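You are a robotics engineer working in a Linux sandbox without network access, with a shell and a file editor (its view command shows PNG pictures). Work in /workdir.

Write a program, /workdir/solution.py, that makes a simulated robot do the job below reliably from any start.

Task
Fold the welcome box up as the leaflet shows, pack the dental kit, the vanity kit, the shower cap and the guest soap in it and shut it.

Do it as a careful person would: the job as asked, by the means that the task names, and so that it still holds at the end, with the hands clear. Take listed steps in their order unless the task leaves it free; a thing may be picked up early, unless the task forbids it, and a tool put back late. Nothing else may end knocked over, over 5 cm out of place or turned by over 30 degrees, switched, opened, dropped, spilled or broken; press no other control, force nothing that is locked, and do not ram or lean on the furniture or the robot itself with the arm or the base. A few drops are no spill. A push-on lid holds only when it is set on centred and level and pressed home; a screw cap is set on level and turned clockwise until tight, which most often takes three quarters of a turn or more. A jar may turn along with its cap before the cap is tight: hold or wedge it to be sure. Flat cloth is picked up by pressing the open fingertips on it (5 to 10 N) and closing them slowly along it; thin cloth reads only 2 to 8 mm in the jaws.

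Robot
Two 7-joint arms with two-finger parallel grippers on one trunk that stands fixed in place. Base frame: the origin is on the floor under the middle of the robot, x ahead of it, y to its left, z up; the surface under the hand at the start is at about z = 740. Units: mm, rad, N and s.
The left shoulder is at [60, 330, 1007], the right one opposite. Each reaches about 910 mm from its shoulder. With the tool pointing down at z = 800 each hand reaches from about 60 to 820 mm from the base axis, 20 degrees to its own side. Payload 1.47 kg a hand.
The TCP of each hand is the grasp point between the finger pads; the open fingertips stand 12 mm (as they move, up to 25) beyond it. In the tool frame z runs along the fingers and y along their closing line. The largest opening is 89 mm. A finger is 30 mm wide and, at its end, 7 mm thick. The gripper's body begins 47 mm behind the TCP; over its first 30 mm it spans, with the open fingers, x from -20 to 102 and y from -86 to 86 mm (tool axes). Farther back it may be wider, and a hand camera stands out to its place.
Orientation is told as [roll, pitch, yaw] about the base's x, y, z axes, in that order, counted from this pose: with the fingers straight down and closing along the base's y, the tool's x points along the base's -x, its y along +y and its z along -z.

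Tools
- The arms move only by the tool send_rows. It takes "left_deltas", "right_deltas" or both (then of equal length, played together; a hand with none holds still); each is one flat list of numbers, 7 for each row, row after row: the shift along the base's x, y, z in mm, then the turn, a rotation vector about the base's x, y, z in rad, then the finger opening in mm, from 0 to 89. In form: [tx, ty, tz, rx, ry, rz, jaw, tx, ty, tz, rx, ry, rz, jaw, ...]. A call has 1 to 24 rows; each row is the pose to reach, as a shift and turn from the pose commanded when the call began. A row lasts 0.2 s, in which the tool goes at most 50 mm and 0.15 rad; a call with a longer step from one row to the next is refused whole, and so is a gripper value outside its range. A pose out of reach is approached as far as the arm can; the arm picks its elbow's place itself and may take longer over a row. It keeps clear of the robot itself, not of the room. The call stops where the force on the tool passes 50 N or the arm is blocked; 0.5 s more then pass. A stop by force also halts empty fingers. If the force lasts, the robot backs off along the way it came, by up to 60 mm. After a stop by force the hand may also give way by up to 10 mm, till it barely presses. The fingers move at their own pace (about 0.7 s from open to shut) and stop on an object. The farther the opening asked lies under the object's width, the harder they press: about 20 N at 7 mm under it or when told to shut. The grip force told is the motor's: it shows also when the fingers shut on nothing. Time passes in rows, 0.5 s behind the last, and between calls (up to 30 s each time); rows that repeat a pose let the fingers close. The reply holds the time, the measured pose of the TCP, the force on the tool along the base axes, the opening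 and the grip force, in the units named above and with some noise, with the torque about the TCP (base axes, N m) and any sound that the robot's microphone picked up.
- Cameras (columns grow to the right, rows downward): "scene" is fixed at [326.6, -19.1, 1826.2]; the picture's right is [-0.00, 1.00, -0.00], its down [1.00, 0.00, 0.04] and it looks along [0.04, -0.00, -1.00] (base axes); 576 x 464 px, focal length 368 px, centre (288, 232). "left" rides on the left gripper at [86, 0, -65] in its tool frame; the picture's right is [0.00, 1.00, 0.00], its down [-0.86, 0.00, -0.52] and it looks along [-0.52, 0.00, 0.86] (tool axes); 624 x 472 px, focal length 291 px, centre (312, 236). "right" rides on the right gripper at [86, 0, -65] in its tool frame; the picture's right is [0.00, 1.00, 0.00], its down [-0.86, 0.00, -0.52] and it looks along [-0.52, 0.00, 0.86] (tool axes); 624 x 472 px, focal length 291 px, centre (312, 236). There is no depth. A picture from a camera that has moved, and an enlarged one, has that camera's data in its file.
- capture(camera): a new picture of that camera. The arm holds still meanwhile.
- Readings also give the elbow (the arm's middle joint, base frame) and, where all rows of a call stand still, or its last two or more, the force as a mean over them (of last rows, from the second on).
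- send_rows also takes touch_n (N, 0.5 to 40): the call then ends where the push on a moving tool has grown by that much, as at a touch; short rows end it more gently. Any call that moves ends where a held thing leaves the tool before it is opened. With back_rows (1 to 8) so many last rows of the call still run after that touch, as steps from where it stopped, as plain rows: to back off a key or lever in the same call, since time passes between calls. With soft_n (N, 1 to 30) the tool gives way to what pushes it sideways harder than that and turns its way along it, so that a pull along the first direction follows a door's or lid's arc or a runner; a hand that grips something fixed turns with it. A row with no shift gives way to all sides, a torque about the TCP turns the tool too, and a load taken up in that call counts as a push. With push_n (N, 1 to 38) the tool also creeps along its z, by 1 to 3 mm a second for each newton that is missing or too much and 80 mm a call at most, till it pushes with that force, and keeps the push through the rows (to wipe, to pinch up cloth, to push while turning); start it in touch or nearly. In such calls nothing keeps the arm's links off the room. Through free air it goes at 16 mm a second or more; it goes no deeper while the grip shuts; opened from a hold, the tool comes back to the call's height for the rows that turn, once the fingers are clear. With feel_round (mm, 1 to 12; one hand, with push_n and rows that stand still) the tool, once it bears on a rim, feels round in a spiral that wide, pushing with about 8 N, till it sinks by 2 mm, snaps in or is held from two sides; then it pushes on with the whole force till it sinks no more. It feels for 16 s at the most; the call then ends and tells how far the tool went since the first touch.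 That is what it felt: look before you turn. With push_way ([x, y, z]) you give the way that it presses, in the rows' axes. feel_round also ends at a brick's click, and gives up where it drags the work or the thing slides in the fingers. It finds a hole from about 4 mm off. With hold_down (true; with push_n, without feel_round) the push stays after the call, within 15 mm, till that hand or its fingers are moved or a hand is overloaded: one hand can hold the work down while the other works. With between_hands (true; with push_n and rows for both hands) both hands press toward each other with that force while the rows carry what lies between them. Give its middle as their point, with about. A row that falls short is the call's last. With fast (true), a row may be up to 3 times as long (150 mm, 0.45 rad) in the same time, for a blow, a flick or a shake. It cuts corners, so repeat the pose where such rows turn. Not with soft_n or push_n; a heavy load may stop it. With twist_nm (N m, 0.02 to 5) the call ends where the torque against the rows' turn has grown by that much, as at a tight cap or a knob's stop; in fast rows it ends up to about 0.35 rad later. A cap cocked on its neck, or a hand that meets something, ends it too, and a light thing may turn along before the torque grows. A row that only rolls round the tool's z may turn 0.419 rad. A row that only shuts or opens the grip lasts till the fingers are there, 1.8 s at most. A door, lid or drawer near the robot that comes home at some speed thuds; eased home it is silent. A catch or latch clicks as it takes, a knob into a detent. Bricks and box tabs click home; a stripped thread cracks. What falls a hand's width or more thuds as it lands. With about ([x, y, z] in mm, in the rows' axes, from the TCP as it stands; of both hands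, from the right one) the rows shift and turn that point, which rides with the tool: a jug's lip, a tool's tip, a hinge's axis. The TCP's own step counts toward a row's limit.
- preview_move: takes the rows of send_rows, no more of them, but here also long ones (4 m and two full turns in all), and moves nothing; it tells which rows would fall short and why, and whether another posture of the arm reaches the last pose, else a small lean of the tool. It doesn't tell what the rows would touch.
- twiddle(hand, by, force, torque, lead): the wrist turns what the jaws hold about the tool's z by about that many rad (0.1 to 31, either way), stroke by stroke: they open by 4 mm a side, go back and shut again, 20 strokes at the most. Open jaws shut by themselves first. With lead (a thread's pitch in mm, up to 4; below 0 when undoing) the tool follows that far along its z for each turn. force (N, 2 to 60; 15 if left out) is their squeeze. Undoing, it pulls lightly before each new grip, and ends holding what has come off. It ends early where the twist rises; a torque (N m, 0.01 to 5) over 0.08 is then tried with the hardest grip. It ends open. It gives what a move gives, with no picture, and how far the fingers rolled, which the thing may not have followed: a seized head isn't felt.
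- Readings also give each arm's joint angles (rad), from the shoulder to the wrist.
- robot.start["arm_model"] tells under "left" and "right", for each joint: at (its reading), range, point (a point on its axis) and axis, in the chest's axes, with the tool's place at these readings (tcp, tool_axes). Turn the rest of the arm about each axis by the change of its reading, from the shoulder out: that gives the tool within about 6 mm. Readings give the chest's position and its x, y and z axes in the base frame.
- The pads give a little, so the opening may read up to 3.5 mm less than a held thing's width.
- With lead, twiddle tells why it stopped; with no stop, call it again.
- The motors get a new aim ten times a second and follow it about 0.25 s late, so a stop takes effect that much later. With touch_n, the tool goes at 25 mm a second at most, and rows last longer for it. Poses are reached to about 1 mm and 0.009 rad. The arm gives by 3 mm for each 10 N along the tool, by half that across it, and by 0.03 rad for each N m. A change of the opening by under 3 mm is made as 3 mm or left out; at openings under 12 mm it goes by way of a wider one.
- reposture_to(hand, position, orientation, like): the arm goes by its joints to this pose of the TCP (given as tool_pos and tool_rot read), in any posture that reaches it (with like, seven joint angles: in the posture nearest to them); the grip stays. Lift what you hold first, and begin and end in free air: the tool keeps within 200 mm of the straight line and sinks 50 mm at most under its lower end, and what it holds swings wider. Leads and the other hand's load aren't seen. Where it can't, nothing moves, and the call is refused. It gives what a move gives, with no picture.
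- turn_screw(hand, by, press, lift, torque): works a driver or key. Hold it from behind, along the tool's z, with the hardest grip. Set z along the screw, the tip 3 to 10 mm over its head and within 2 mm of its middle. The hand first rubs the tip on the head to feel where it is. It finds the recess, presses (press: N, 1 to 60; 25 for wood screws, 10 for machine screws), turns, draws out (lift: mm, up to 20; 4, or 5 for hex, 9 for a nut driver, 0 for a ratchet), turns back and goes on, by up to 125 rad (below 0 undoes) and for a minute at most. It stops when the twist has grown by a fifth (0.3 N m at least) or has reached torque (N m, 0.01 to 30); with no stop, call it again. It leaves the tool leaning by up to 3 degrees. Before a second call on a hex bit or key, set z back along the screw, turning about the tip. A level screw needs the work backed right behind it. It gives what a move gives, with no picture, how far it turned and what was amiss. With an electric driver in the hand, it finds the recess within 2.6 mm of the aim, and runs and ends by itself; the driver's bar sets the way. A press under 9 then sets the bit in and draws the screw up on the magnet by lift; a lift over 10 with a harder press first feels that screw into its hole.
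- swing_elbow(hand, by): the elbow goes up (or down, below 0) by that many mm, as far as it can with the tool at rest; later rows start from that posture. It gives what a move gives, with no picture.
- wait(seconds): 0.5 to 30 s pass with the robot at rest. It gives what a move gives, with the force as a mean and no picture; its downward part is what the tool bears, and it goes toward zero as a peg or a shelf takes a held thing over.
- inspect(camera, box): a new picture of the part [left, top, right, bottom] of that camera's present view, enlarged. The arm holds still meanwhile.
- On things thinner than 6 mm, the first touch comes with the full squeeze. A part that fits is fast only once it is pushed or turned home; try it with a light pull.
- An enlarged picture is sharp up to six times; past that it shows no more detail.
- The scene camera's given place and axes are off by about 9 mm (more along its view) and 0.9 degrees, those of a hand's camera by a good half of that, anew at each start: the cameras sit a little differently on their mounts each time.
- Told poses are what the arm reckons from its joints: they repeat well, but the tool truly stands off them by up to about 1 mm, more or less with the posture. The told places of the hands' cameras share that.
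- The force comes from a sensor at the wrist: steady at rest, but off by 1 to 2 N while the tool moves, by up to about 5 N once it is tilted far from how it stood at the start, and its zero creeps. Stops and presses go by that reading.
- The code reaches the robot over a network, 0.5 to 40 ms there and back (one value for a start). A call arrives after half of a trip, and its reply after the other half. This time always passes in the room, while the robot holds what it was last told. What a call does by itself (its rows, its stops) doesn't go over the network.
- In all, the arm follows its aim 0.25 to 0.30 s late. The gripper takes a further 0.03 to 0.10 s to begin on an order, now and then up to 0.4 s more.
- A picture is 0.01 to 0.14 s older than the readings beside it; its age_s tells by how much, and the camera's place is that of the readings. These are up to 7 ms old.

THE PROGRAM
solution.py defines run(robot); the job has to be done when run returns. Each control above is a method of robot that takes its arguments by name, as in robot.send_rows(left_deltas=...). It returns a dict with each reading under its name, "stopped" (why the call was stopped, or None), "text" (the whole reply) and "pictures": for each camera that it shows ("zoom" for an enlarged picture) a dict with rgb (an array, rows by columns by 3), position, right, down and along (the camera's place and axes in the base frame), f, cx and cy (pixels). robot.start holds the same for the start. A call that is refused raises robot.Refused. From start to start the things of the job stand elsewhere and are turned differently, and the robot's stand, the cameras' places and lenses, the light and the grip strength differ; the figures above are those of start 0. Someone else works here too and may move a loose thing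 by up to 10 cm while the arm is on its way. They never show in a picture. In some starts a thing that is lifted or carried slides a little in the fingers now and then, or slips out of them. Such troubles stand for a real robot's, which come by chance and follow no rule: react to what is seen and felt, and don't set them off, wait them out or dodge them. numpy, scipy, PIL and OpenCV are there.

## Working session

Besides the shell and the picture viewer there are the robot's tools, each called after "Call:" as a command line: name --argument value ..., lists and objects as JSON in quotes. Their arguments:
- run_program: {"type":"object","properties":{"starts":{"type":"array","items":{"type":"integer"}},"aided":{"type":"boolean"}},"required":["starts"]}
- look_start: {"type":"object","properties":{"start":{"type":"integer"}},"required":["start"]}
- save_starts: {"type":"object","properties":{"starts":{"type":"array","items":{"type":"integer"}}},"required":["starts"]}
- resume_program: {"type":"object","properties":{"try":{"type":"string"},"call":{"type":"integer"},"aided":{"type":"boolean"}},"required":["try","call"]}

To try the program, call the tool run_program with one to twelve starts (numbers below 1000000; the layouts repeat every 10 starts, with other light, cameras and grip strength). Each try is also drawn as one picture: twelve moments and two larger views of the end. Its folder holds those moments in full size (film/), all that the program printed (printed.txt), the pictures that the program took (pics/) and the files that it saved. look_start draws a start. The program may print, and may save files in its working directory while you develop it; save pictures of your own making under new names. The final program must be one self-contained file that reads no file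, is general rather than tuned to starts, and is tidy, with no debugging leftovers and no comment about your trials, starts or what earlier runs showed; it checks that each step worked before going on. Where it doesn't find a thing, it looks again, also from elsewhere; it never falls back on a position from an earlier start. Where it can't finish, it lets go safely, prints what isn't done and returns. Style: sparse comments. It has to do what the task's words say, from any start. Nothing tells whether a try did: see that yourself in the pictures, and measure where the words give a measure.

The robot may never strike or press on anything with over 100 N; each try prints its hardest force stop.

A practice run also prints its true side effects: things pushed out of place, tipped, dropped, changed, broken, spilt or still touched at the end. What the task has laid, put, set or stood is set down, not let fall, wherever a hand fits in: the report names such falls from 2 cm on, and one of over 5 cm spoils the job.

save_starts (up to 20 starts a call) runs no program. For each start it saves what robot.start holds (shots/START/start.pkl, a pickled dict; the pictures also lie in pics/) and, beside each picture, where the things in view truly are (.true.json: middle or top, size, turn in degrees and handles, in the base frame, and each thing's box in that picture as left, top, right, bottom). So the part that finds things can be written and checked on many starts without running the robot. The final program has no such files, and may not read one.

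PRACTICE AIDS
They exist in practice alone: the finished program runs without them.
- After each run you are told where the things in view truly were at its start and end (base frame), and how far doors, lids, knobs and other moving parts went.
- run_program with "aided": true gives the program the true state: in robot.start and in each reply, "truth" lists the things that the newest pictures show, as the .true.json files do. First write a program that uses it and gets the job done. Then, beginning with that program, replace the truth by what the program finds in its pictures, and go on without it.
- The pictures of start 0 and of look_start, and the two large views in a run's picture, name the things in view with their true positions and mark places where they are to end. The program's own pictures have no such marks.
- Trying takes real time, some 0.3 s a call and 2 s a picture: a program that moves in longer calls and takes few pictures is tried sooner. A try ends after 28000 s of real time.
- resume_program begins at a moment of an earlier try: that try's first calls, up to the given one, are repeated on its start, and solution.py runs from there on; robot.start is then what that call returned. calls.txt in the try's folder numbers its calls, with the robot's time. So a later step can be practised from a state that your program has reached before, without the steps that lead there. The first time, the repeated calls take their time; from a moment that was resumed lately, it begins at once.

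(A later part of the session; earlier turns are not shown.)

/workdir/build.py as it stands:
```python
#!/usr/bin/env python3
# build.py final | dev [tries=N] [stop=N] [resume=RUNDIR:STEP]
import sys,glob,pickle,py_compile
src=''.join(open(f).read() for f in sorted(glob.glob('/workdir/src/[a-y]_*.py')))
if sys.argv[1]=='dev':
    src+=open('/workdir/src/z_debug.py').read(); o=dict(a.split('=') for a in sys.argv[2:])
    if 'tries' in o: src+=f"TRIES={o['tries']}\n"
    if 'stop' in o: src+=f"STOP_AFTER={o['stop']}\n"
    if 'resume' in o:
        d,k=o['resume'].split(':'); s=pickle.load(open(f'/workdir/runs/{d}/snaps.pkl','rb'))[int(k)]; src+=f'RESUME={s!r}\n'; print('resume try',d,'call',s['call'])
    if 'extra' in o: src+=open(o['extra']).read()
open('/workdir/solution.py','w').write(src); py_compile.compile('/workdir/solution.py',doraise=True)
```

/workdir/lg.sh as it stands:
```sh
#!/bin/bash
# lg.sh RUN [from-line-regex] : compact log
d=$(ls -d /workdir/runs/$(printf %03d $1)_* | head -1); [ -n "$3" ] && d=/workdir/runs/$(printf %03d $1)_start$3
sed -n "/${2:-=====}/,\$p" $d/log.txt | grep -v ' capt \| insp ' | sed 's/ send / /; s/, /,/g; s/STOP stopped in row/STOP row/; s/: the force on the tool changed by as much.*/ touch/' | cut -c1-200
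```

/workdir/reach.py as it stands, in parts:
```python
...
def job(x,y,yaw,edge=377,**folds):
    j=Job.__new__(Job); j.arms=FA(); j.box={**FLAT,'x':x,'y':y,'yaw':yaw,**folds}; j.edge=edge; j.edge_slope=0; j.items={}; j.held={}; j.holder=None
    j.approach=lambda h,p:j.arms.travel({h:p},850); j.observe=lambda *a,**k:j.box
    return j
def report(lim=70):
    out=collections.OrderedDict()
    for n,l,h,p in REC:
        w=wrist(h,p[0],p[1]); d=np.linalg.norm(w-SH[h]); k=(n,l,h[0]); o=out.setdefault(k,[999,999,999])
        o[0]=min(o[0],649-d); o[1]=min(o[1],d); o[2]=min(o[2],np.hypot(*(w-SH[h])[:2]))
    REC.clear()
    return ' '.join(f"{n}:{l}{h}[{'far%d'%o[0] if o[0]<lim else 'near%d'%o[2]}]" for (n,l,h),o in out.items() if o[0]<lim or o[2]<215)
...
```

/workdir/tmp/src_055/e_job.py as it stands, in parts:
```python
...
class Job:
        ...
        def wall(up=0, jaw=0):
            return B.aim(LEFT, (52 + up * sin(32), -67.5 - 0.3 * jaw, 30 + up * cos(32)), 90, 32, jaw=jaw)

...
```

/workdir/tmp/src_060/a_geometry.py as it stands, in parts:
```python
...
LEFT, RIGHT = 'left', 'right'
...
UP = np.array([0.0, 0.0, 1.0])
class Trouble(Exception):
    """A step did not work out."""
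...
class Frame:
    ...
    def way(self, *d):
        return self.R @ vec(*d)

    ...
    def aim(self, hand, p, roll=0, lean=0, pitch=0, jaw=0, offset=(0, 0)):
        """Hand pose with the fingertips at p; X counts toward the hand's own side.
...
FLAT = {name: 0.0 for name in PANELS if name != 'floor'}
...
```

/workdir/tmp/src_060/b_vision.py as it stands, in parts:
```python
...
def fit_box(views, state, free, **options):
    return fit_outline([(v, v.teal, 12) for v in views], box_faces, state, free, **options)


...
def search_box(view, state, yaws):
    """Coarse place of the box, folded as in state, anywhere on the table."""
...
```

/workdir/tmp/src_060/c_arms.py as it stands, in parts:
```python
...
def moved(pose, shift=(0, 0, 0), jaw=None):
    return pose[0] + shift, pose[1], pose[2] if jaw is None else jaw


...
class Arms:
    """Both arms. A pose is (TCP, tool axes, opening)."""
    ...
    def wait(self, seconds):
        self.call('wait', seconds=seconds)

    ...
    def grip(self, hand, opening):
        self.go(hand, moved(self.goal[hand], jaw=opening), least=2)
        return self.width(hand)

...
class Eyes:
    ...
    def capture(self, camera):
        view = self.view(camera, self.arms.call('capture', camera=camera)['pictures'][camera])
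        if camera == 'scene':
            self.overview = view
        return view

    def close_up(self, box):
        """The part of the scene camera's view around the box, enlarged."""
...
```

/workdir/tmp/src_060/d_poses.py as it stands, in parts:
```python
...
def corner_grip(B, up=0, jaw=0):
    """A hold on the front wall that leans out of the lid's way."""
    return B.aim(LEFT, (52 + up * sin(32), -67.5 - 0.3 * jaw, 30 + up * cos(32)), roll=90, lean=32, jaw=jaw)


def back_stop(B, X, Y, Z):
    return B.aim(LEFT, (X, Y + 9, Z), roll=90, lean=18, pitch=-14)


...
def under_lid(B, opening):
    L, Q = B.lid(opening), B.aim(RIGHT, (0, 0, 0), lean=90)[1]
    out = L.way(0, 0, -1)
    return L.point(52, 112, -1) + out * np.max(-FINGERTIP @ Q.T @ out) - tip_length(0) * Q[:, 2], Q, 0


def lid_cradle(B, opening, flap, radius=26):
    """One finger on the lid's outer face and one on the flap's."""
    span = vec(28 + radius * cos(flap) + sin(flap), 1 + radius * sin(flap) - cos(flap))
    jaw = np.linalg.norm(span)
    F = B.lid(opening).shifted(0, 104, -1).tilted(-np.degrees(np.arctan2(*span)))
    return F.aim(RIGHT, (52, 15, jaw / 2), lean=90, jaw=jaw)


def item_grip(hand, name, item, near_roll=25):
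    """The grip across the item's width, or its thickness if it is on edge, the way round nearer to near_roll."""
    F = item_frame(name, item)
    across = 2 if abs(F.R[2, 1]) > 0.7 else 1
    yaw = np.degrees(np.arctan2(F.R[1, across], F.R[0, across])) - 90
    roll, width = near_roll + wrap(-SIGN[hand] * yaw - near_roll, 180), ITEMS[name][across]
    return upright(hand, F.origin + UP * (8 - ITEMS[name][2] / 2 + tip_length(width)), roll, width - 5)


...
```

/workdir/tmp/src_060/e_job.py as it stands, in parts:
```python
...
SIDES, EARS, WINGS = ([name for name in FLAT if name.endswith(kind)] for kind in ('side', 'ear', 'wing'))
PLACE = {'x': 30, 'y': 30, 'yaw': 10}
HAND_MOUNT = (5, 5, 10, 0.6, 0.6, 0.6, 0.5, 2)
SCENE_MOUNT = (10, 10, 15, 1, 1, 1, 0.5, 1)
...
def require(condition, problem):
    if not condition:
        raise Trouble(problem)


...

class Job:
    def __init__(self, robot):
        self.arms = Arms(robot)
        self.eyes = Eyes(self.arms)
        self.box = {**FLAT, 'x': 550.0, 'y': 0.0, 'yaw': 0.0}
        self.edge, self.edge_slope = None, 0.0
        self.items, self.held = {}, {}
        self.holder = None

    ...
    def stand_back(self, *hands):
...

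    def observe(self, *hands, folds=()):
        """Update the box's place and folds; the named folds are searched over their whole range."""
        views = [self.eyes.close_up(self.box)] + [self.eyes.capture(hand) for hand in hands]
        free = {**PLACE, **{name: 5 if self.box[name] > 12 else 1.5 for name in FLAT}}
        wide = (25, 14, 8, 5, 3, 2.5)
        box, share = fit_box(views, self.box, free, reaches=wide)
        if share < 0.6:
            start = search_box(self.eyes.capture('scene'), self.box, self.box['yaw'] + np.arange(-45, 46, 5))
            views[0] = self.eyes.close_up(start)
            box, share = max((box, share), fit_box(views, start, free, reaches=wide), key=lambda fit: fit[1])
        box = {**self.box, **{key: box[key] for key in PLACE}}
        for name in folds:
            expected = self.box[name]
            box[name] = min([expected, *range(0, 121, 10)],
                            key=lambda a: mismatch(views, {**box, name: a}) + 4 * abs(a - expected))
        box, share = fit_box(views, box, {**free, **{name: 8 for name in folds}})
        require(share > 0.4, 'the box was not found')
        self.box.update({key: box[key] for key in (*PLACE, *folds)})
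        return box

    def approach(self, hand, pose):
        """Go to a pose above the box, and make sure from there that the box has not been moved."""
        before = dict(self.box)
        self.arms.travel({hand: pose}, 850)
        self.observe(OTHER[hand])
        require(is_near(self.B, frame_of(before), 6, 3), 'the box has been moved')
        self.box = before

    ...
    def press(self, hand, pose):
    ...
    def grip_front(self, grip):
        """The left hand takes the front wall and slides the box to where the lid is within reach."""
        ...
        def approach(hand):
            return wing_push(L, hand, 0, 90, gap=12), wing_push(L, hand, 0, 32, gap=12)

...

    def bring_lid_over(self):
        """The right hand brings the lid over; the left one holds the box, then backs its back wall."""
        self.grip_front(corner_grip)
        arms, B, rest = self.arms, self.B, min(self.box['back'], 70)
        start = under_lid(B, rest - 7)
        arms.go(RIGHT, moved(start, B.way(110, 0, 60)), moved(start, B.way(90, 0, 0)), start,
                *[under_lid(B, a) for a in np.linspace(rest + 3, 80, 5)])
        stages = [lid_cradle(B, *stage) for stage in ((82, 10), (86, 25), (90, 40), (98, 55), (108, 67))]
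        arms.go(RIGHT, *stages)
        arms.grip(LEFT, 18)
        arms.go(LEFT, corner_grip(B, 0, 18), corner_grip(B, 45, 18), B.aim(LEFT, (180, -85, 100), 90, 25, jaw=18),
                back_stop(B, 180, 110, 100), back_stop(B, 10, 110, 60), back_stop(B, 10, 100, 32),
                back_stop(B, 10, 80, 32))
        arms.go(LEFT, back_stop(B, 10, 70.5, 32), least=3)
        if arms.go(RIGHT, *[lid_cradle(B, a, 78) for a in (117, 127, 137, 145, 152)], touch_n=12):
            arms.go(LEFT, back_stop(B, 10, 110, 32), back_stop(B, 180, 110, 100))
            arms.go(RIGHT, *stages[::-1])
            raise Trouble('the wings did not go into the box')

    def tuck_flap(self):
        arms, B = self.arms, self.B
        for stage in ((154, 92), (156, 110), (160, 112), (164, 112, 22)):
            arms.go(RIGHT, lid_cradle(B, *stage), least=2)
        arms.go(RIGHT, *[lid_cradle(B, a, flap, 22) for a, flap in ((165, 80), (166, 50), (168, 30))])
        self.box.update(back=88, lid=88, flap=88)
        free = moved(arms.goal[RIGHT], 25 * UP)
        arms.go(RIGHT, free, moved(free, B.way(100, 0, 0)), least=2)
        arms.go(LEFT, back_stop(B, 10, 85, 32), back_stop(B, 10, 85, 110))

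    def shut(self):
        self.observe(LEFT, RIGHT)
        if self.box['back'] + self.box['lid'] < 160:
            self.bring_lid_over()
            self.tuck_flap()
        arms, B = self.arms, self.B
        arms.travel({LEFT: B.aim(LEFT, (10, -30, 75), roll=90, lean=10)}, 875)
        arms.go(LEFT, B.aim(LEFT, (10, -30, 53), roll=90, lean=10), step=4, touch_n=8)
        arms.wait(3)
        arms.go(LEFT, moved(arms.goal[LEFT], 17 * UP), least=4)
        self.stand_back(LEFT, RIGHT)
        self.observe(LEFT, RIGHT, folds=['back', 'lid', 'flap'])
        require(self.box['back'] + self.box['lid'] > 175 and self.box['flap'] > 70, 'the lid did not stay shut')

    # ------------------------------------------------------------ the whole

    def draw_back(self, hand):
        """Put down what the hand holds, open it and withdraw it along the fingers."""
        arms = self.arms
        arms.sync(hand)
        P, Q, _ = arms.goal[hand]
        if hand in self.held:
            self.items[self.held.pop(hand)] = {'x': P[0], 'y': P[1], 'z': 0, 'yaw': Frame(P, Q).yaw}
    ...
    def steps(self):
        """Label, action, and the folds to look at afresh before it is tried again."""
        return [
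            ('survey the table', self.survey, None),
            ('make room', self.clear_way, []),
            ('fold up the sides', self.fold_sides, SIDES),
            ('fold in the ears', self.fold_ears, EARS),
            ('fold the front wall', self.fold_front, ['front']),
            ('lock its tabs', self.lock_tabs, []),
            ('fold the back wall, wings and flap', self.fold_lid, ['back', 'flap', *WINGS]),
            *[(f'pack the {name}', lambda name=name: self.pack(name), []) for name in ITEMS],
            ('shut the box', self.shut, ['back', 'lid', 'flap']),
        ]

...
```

```bash
cd /workdir && ls runs | tail -6 && diff -rq src tmp/src_060; sed -n '88,104p' runs/061_start55/log.txt | cut -c1-330 | sed 's/, /,/g'; sed -n '90,102p' runs/061_start55/calls.txt | cut -c1-160; head -5 runs/062_start55/printed.txt
```

```text
060_start39
061_start48
061_start50
061_start52
061_start55
062_start55
Files src/z_debug.py and tmp/src_060/z_debug.py differ
   OBS [537.1,-59.8,16.4] err [1.1,0.4,-0.1] 
74 126.4 send slide_to/drag |l [455,-35,751] F=[2.3,-3.7,11.9] w=91.6 g=2.4 
75 128.9 send slide_to/drag |l [448,-10,750] F=[1.1,-3.3,14.8] w=91.6 
76 128.9 insp observe/close_up
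77 128.9 capt observe/capture
   OBS [494.2,-38.4,-29.1] err [1.2,0.6,0.1] 
78 134.6 send slide_to/drag |l [409,69,746] F=[1.2,-4.6,12.6] w=91.1 
79 138.7 send slide_to/drag |l [406,114,744] F=[0.1,-3.2,13.0] w=91.6 
80 138.7 insp observe/close_up
81 138.7 capt observe/capture
82 138.7 capt observe/capture
83 138.7 insp observe/close_up
   OBS [424.5,51.8,-85.3] err [1.9,-0.2,0.0] 
84 140.2 send stand_back/lift |l [403,117,806] F=[-0.4,0.2,-0.5] w=89.2  STOP stopped in row 2 (left hand): the held thing left the tool; the commanded pose is now the measured one
85 140.9 send stand_back/lift |l [406,114,814] F=[-0.3,0.1,-0.3] w=88.7 
86 146.2 send slide_to/stand_back |l [442,219,962] F=[-0.7,0.5,0.0] w=88.7 
87 148.1 send slide_to/stand_back |l [454,254,961] F=[-0.6,-0.1,-0.4] w=88.7 
90 154.8 s send_rows
91 156.0 s send_rows
92 156.0 s inspect
93 156.0 s capture
94 160.4 s send_rows
95 160.4 s inspect
96 160.5 s capture
97 162.1 s send_rows
98 163.0 s send_rows
99 165.1 s send_rows
100 165.1 s inspect
101 165.1 s capture
102 167.4 s send_rows
Trying to shut the box: the box was not found.
Not done: shut the box
end {'fro': 2, 'bac': 0, 'RS': 1, 'RW': 0, 'RFE': 0, 'RBE': 0, 'LS': 0, 'LW': 0, 'LFE': 0, 'LBE': 0}
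```

```bash
cd /workdir && ./lg.sh 61 '===== 2' 55 | awk '$1>=84 && $1<=112 || /OBS/' | sed -n '1,34p' | cut -c1-260; grep -E "^(8[6-9]|9[0-9]) " runs/061_start55/joints.txt; grep -c "passed its limit" runs/05[5-6]*/log.txt runs/061*/log.txt 2>/dev/null | tr '\n' ' '
```

```text
   OBS [655.4,83.0,71.5] err [0.4,0.2,0.3] 
   OBS [601.3,-19.2,65.3] err [0.5,0.4,0.2] 
   OBS [537.7,-60.0,16.6] err [0.9,0.6,0.0] 
   OBS [537.1,-59.8,16.4] err [1.1,0.4,-0.1] 
   OBS [494.2,-38.4,-29.1] err [1.2,0.6,0.1] 
   OBS [424.5,51.8,-85.3] err [1.9,-0.2,0.0] 
84 140.2 stand_back/lift |l [403,117,806] F=[-0.4,0.2,-0.5] w=89.2  STOP row 2 (left hand): the held thing left the tool; the commanded pose is now the measured one
85 140.9 stand_back/lift |l [406,114,814] F=[-0.3,0.1,-0.3] w=88.7 
86 146.2 slide_to/stand_back |l [442,219,962] F=[-0.7,0.5,0.0] w=88.7 
87 148.1 slide_to/stand_back |l [454,254,961] F=[-0.6,-0.1,-0.4] w=88.7 
88 151.5 repo unwind/swing_to
89 153.8 slide_to/press |l [420,101,762] F=[-0.6,0.3,0.0] w=88.7 
90 154.8 slide_to/press |l [420,101,756] F=[-0.5,0.3,0.1] w=88.7  STOP row 1 (left hand) touch
91 156.0 press/bear_down |l [421,101,756] F=[-5.9,3.0,16.3] w=89.2 
   OBS [424.3,53.1,-85.3] err [1.9,-0.3,0.2] 
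94 160.4 slide_to/drag |l [409,104,754] F=[1.7,-3.3,14.3] w=90.4 g=2.4 
   OBS [414.0,53.4,-96.8] err [1.8,-0.2,0.1] 
97 162.1 slide_to/drag |l [423,121,755] F=[-0.7,0.4,3.2] w=89.6  STOP row 4 (left hand): the force on the tool passed its limit at 50 N (the readings are from after the 
98 163.0 stand_back/lift |l [422,122,823] F=[-0.8,0.2,-0.3] w=88.7 
99 165.1 drag/stand_back |l [456,254,962] F=[-1.0,0.4,-0.3] w=88.7 
   OBS [423.6,71.6,-98.5] err [1.7,-0.7,0.1] 
102 167.4 slide_to/press |l [431,120,763] F=[-0.3,0.4,-0.3] w=88.7 
103 168.5 slide_to/press |l [432,120,756] F=[-1.0,0.4,0.9] w=88.7  STOP row 1 (left hand) touch
104 169.7 press/bear_down |l [432,120,755] F=[-5.0,1.4,15.9] w=89.2 
   OBS [424.0,71.7,-98.5] err [1.8,-0.3,0.0] 
107 172.5 slide_to/drag |l [410,105,754] F=[2.1,-2.0,15.4] w=90.4 g=3.1 
   OBS [409.6,57.9,-100.7] err [1.8,-0.3,0.1] 
110 174.2 slide_to/drag |l [396,108,754] F=[3.8,-0.2,14.1] w=89.9 
   OBS [396.4,59.9,-102.5] err [2.0,-0.5,0.1] 
   OBS [395.5,61.4,-102.9] err [2.3,0.4,-0.2] RS=86/84
   OBS [393.6,62.4,-102.5] err [1.6,-0.6,0.0] 
   OBS [400.4,-42.7,-80.9] err [2.4,-0.3,0.2] 
   OBS [393.2,-57.0,-76.9] err [2.4,-0.4,0.2] 
   OBS [391.8,-56.6,-76.9] err [2.4,-0.2,0.1] 
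86 stand_back l[-2.0, 0.4, 2.3, 2.4, -0.1, 1.0, 0.9]
87 stand_back l[-2.2, 0.4, 2.3, 2.3, 0.1, 1.0, 1.6]
88 swing_to l[-0.0, -0.2, 0.0, 2.3, 0.4, 1.1, 1.4]
89 press l[0.2, 0.2, 0.4, 2.5, 0.1, 0.3, 2.1]
90 press l[0.2, 0.3, 0.3, 2.5, 0.1, 0.3, 2.1]
91 bear_down l[0.2, 0.3, 0.3, 2.5, 0.1, 0.3, 2.1]
94 drag l[0.1, 0.3, 0.4, 2.5, 0.1, 0.3, 1.7]
97 drag l[0.1, 0.3, 0.4, 2.5, 0.1, 0.4, 1.7]
98 lift l[0.0, 0.1, 0.4, 2.4, 0.2, 0.6, 1.6]
99 stand_back l[-0.1, -0.2, 0.1, 2.3, 0.4, 1.1, 1.4]
runs/055_start30/log.txt:0 runs/055_start31/log.txt:0 runs/055_start32/log.txt:0 runs/055_start33/log.txt:0 runs/055_start34/log.txt:0 runs/055_start36/log.txt:0 runs/055_start39/log.txt:0 runs/061_start48/log.txt:0 runs/061_start50/log.txt:0 runs/061_start52/log.txt:0 runs/061_start55/log.txt:1 
```

```bash
cd /workdir
cat > tmp/x3.py <<'E'
FINE=1
_go=Arms.go
def go(self,hand,*poses,**kw):
    if 'touch_n' in kw and len(poses)==5:
        return any(_go(self,hand,p,**kw) for p in poses)
    return _go(self,hand,*poses,**kw)
Arms.go=go
def tuck_flap(self):
    arms, B = self.arms, self.B
    for stage in ((154, 92), (156, 110), (156, 120), (156, 128), (156, 136), (160, 130), (164, 122, 22), (165,80,22),(166,50,22),(168,30,22)):
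        arms.go(RIGHT, lid_cradle(B, *stage), least=2)
    self.box.update(back=88, lid=88, flap=88)
    free = moved(arms.goal[RIGHT], 25 * UP)
    arms.go(RIGHT, free, moved(free, B.way(100, 0, 0)), least=2)
    arms.go(LEFT, back_stop(B, 10, 85, 32), back_stop(B, 10, 85, 110))
    arms.wait(5); arms.wait(20)
Job.tuck_flap=tuck_flap
_shut=Job.shut
def shut(self):
    _shut(self); self.arms.wait(30); self.arms.wait(30)
Job.shut=shut
E
./build.py dev resume=061_start52:11 extra=tmp/x3.py; grep "===== 11" runs/061_start5[02]/log.txt runs/061_start48/log.txt
```

```text
resume try 061_start52 call 304
runs/061_start50/log.txt:===== 11 shut the box call 300
runs/061_start52/log.txt:===== 11 shut the box call 304
runs/061_start48/log.txt:===== 11 shut the box call 348
```

Call:
resume_program --try "061_start52" --call 304 --aided true

```text
start 52: the program ran to its end; ended at 649 s after 49 calls; force stops 0; side effects: none; picture: runs/063_start52/film.png
truly, at the start (base frame, mm): welcome box middle [588.0, 59.0, 741.0], turned -149.0 degrees; dental kit middle [590.0, -317.0, 749.0], turned -55.0 degrees; welcome box inside top [588.0, 58.0, 742.0], turned -149.0 degrees; vanity kit middle [416.0, -156.0, 749.0], turned -4.0 degrees; shower cap middle [693.0, 366.0, 749.0], turned 111.0 degrees; guest soap middle [580.0, 298.0, 749.0], turned -32.0 degrees; welcome box inner wall middle [509.0, 189.0, 741.0], turned to -0.0 degrees (shut 90.0, open 0.0); welcome box wall top middle [523.0, 165.0, 741.0], turned to -0.0 degrees (shut 90.0, open 0.0); welcome box right front ear middle [434.0, 79.0, 741.0], turned to -0.0 degrees (shut 90.0, open 0.0); welcome box front wall middle [538.0, 141.0, 741.0], turned to -0.0 degrees (shut 90.0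, open 0.0); welcome box right back ear middle [533.0, -85.0, 741.0], turned to 0.0 degrees (shut 90.0, open 0.0); welcome box right lid wing middle [591.0, -163.0, 741.0], turned to 0.0 degrees (shut 90.0, open 0.0); welcome box right side middle [484.0, -4.0, 741.0], turned to 0.0 degrees (shut 90.0, open 0.0); welcome box left front ear middle [642.0, 205.0, 741.0], turned to -0.0 degrees (shut 90.0, open 0.0); welcome box back wall middle [638.0, -23.0, 741.0], turned to -0.0 degrees (shut 90.0, open 0.0); welcome box lid middle [685.0, -101.0, 741.0], turned to 0.0 degrees (shut 90.0, open 0.0)
truly, at the end (base frame, mm): welcome box middle [456.0, -4.0, 741.0], turned -85.0 degrees; welcome box right side middle [464.0, -100.0, 767.0], turned to 89.6 degrees (shut 90.0, open 0.0); welcome box right lid wing middle [467.0, -95.0, 770.0], turned to 93.5 degrees (shut 90.0, open 0.0); welcome box left side middle [448.0, 92.0, 767.0], turned to 89.6 degrees (shut 90.0, open 0.0); welcome box left lid wing middle [451.0, 87.0, 770.0], turned to 94.3 degrees (shut 90.0, open 0.0); welcome box lid middle [462.0, -4.0, 790.0], turned to 94.5 degrees (shut 90.0, open 0.0); welcome box wall top middle [389.0, -10.0, 793.0], turned to 89.9 degrees (shut 90.0, open 0.0); welcome box back wall middle [527.0, 2.0, 767.0], turned to 87.8 degrees (shut 90.0, open 0.0); welcome box inner wall middle [392.0, -9.0, 767.0], turned to 89.3 degrees (shut 90.0, open 0.0); welcome box lid flap middle [395.0, -9.0, 766.0], turned to 85.3 degrees (shut 90.0, open 0.0); welcome box front wall middle [387.0, -10.0, 767.0], turned to 89.5 degrees (shut 90.0, open 0.0)
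truly, parts that move: welcome box inner wall turns from 90 (shut) to 0 (open) degrees: -0 at the start, -0 to 95.8 on the way, 89.3 at the end; welcome box wall top turns from 90 (shut) to 0 (open) degrees: -0 at the start, -0 to 103.3 on the way, 89.9 at the end; welcome box right front ear turns from 90 (shut) to 0 (open) degrees: -0 at the start, -8.7 to 157.4 on the way, 89.6 at the end; welcome box front wall turns from 90 (shut) to 0 (open) degrees: -0 at the start, -0 to 90.6 on the way, 89.5 at the end; welcome box right back ear turns from 90 (shut) to 0 (open) degrees: 0 at the start, -8.7 to 157.5 on the way, 89.6 at the end; welcome box right lid wing turns from 90 (shut) to 0 (open) degrees: 0 at the start, -6 to 157.9 on the way, 93.5 at the end; welcome box right side turns from 90 (shut) to 0 (open) degrees: 0 at the start, 0 to 141.9 on the way, 89.6 at the end; welcome box left front ear turns from 90 (shut) to 0 (open) degrees: -0 at the start, -7.1 to 161.2 on the way, 89.6 at the end
end {'fro': 90, 'top': 90, 'inn': 89, 'bac': 88, 'lid': 94, 'fla': 85, 'RS': 90, 'RW': 94, 'RBE': 90, 'LS': 90, 'LW': 94, 'LBE': 90}
```

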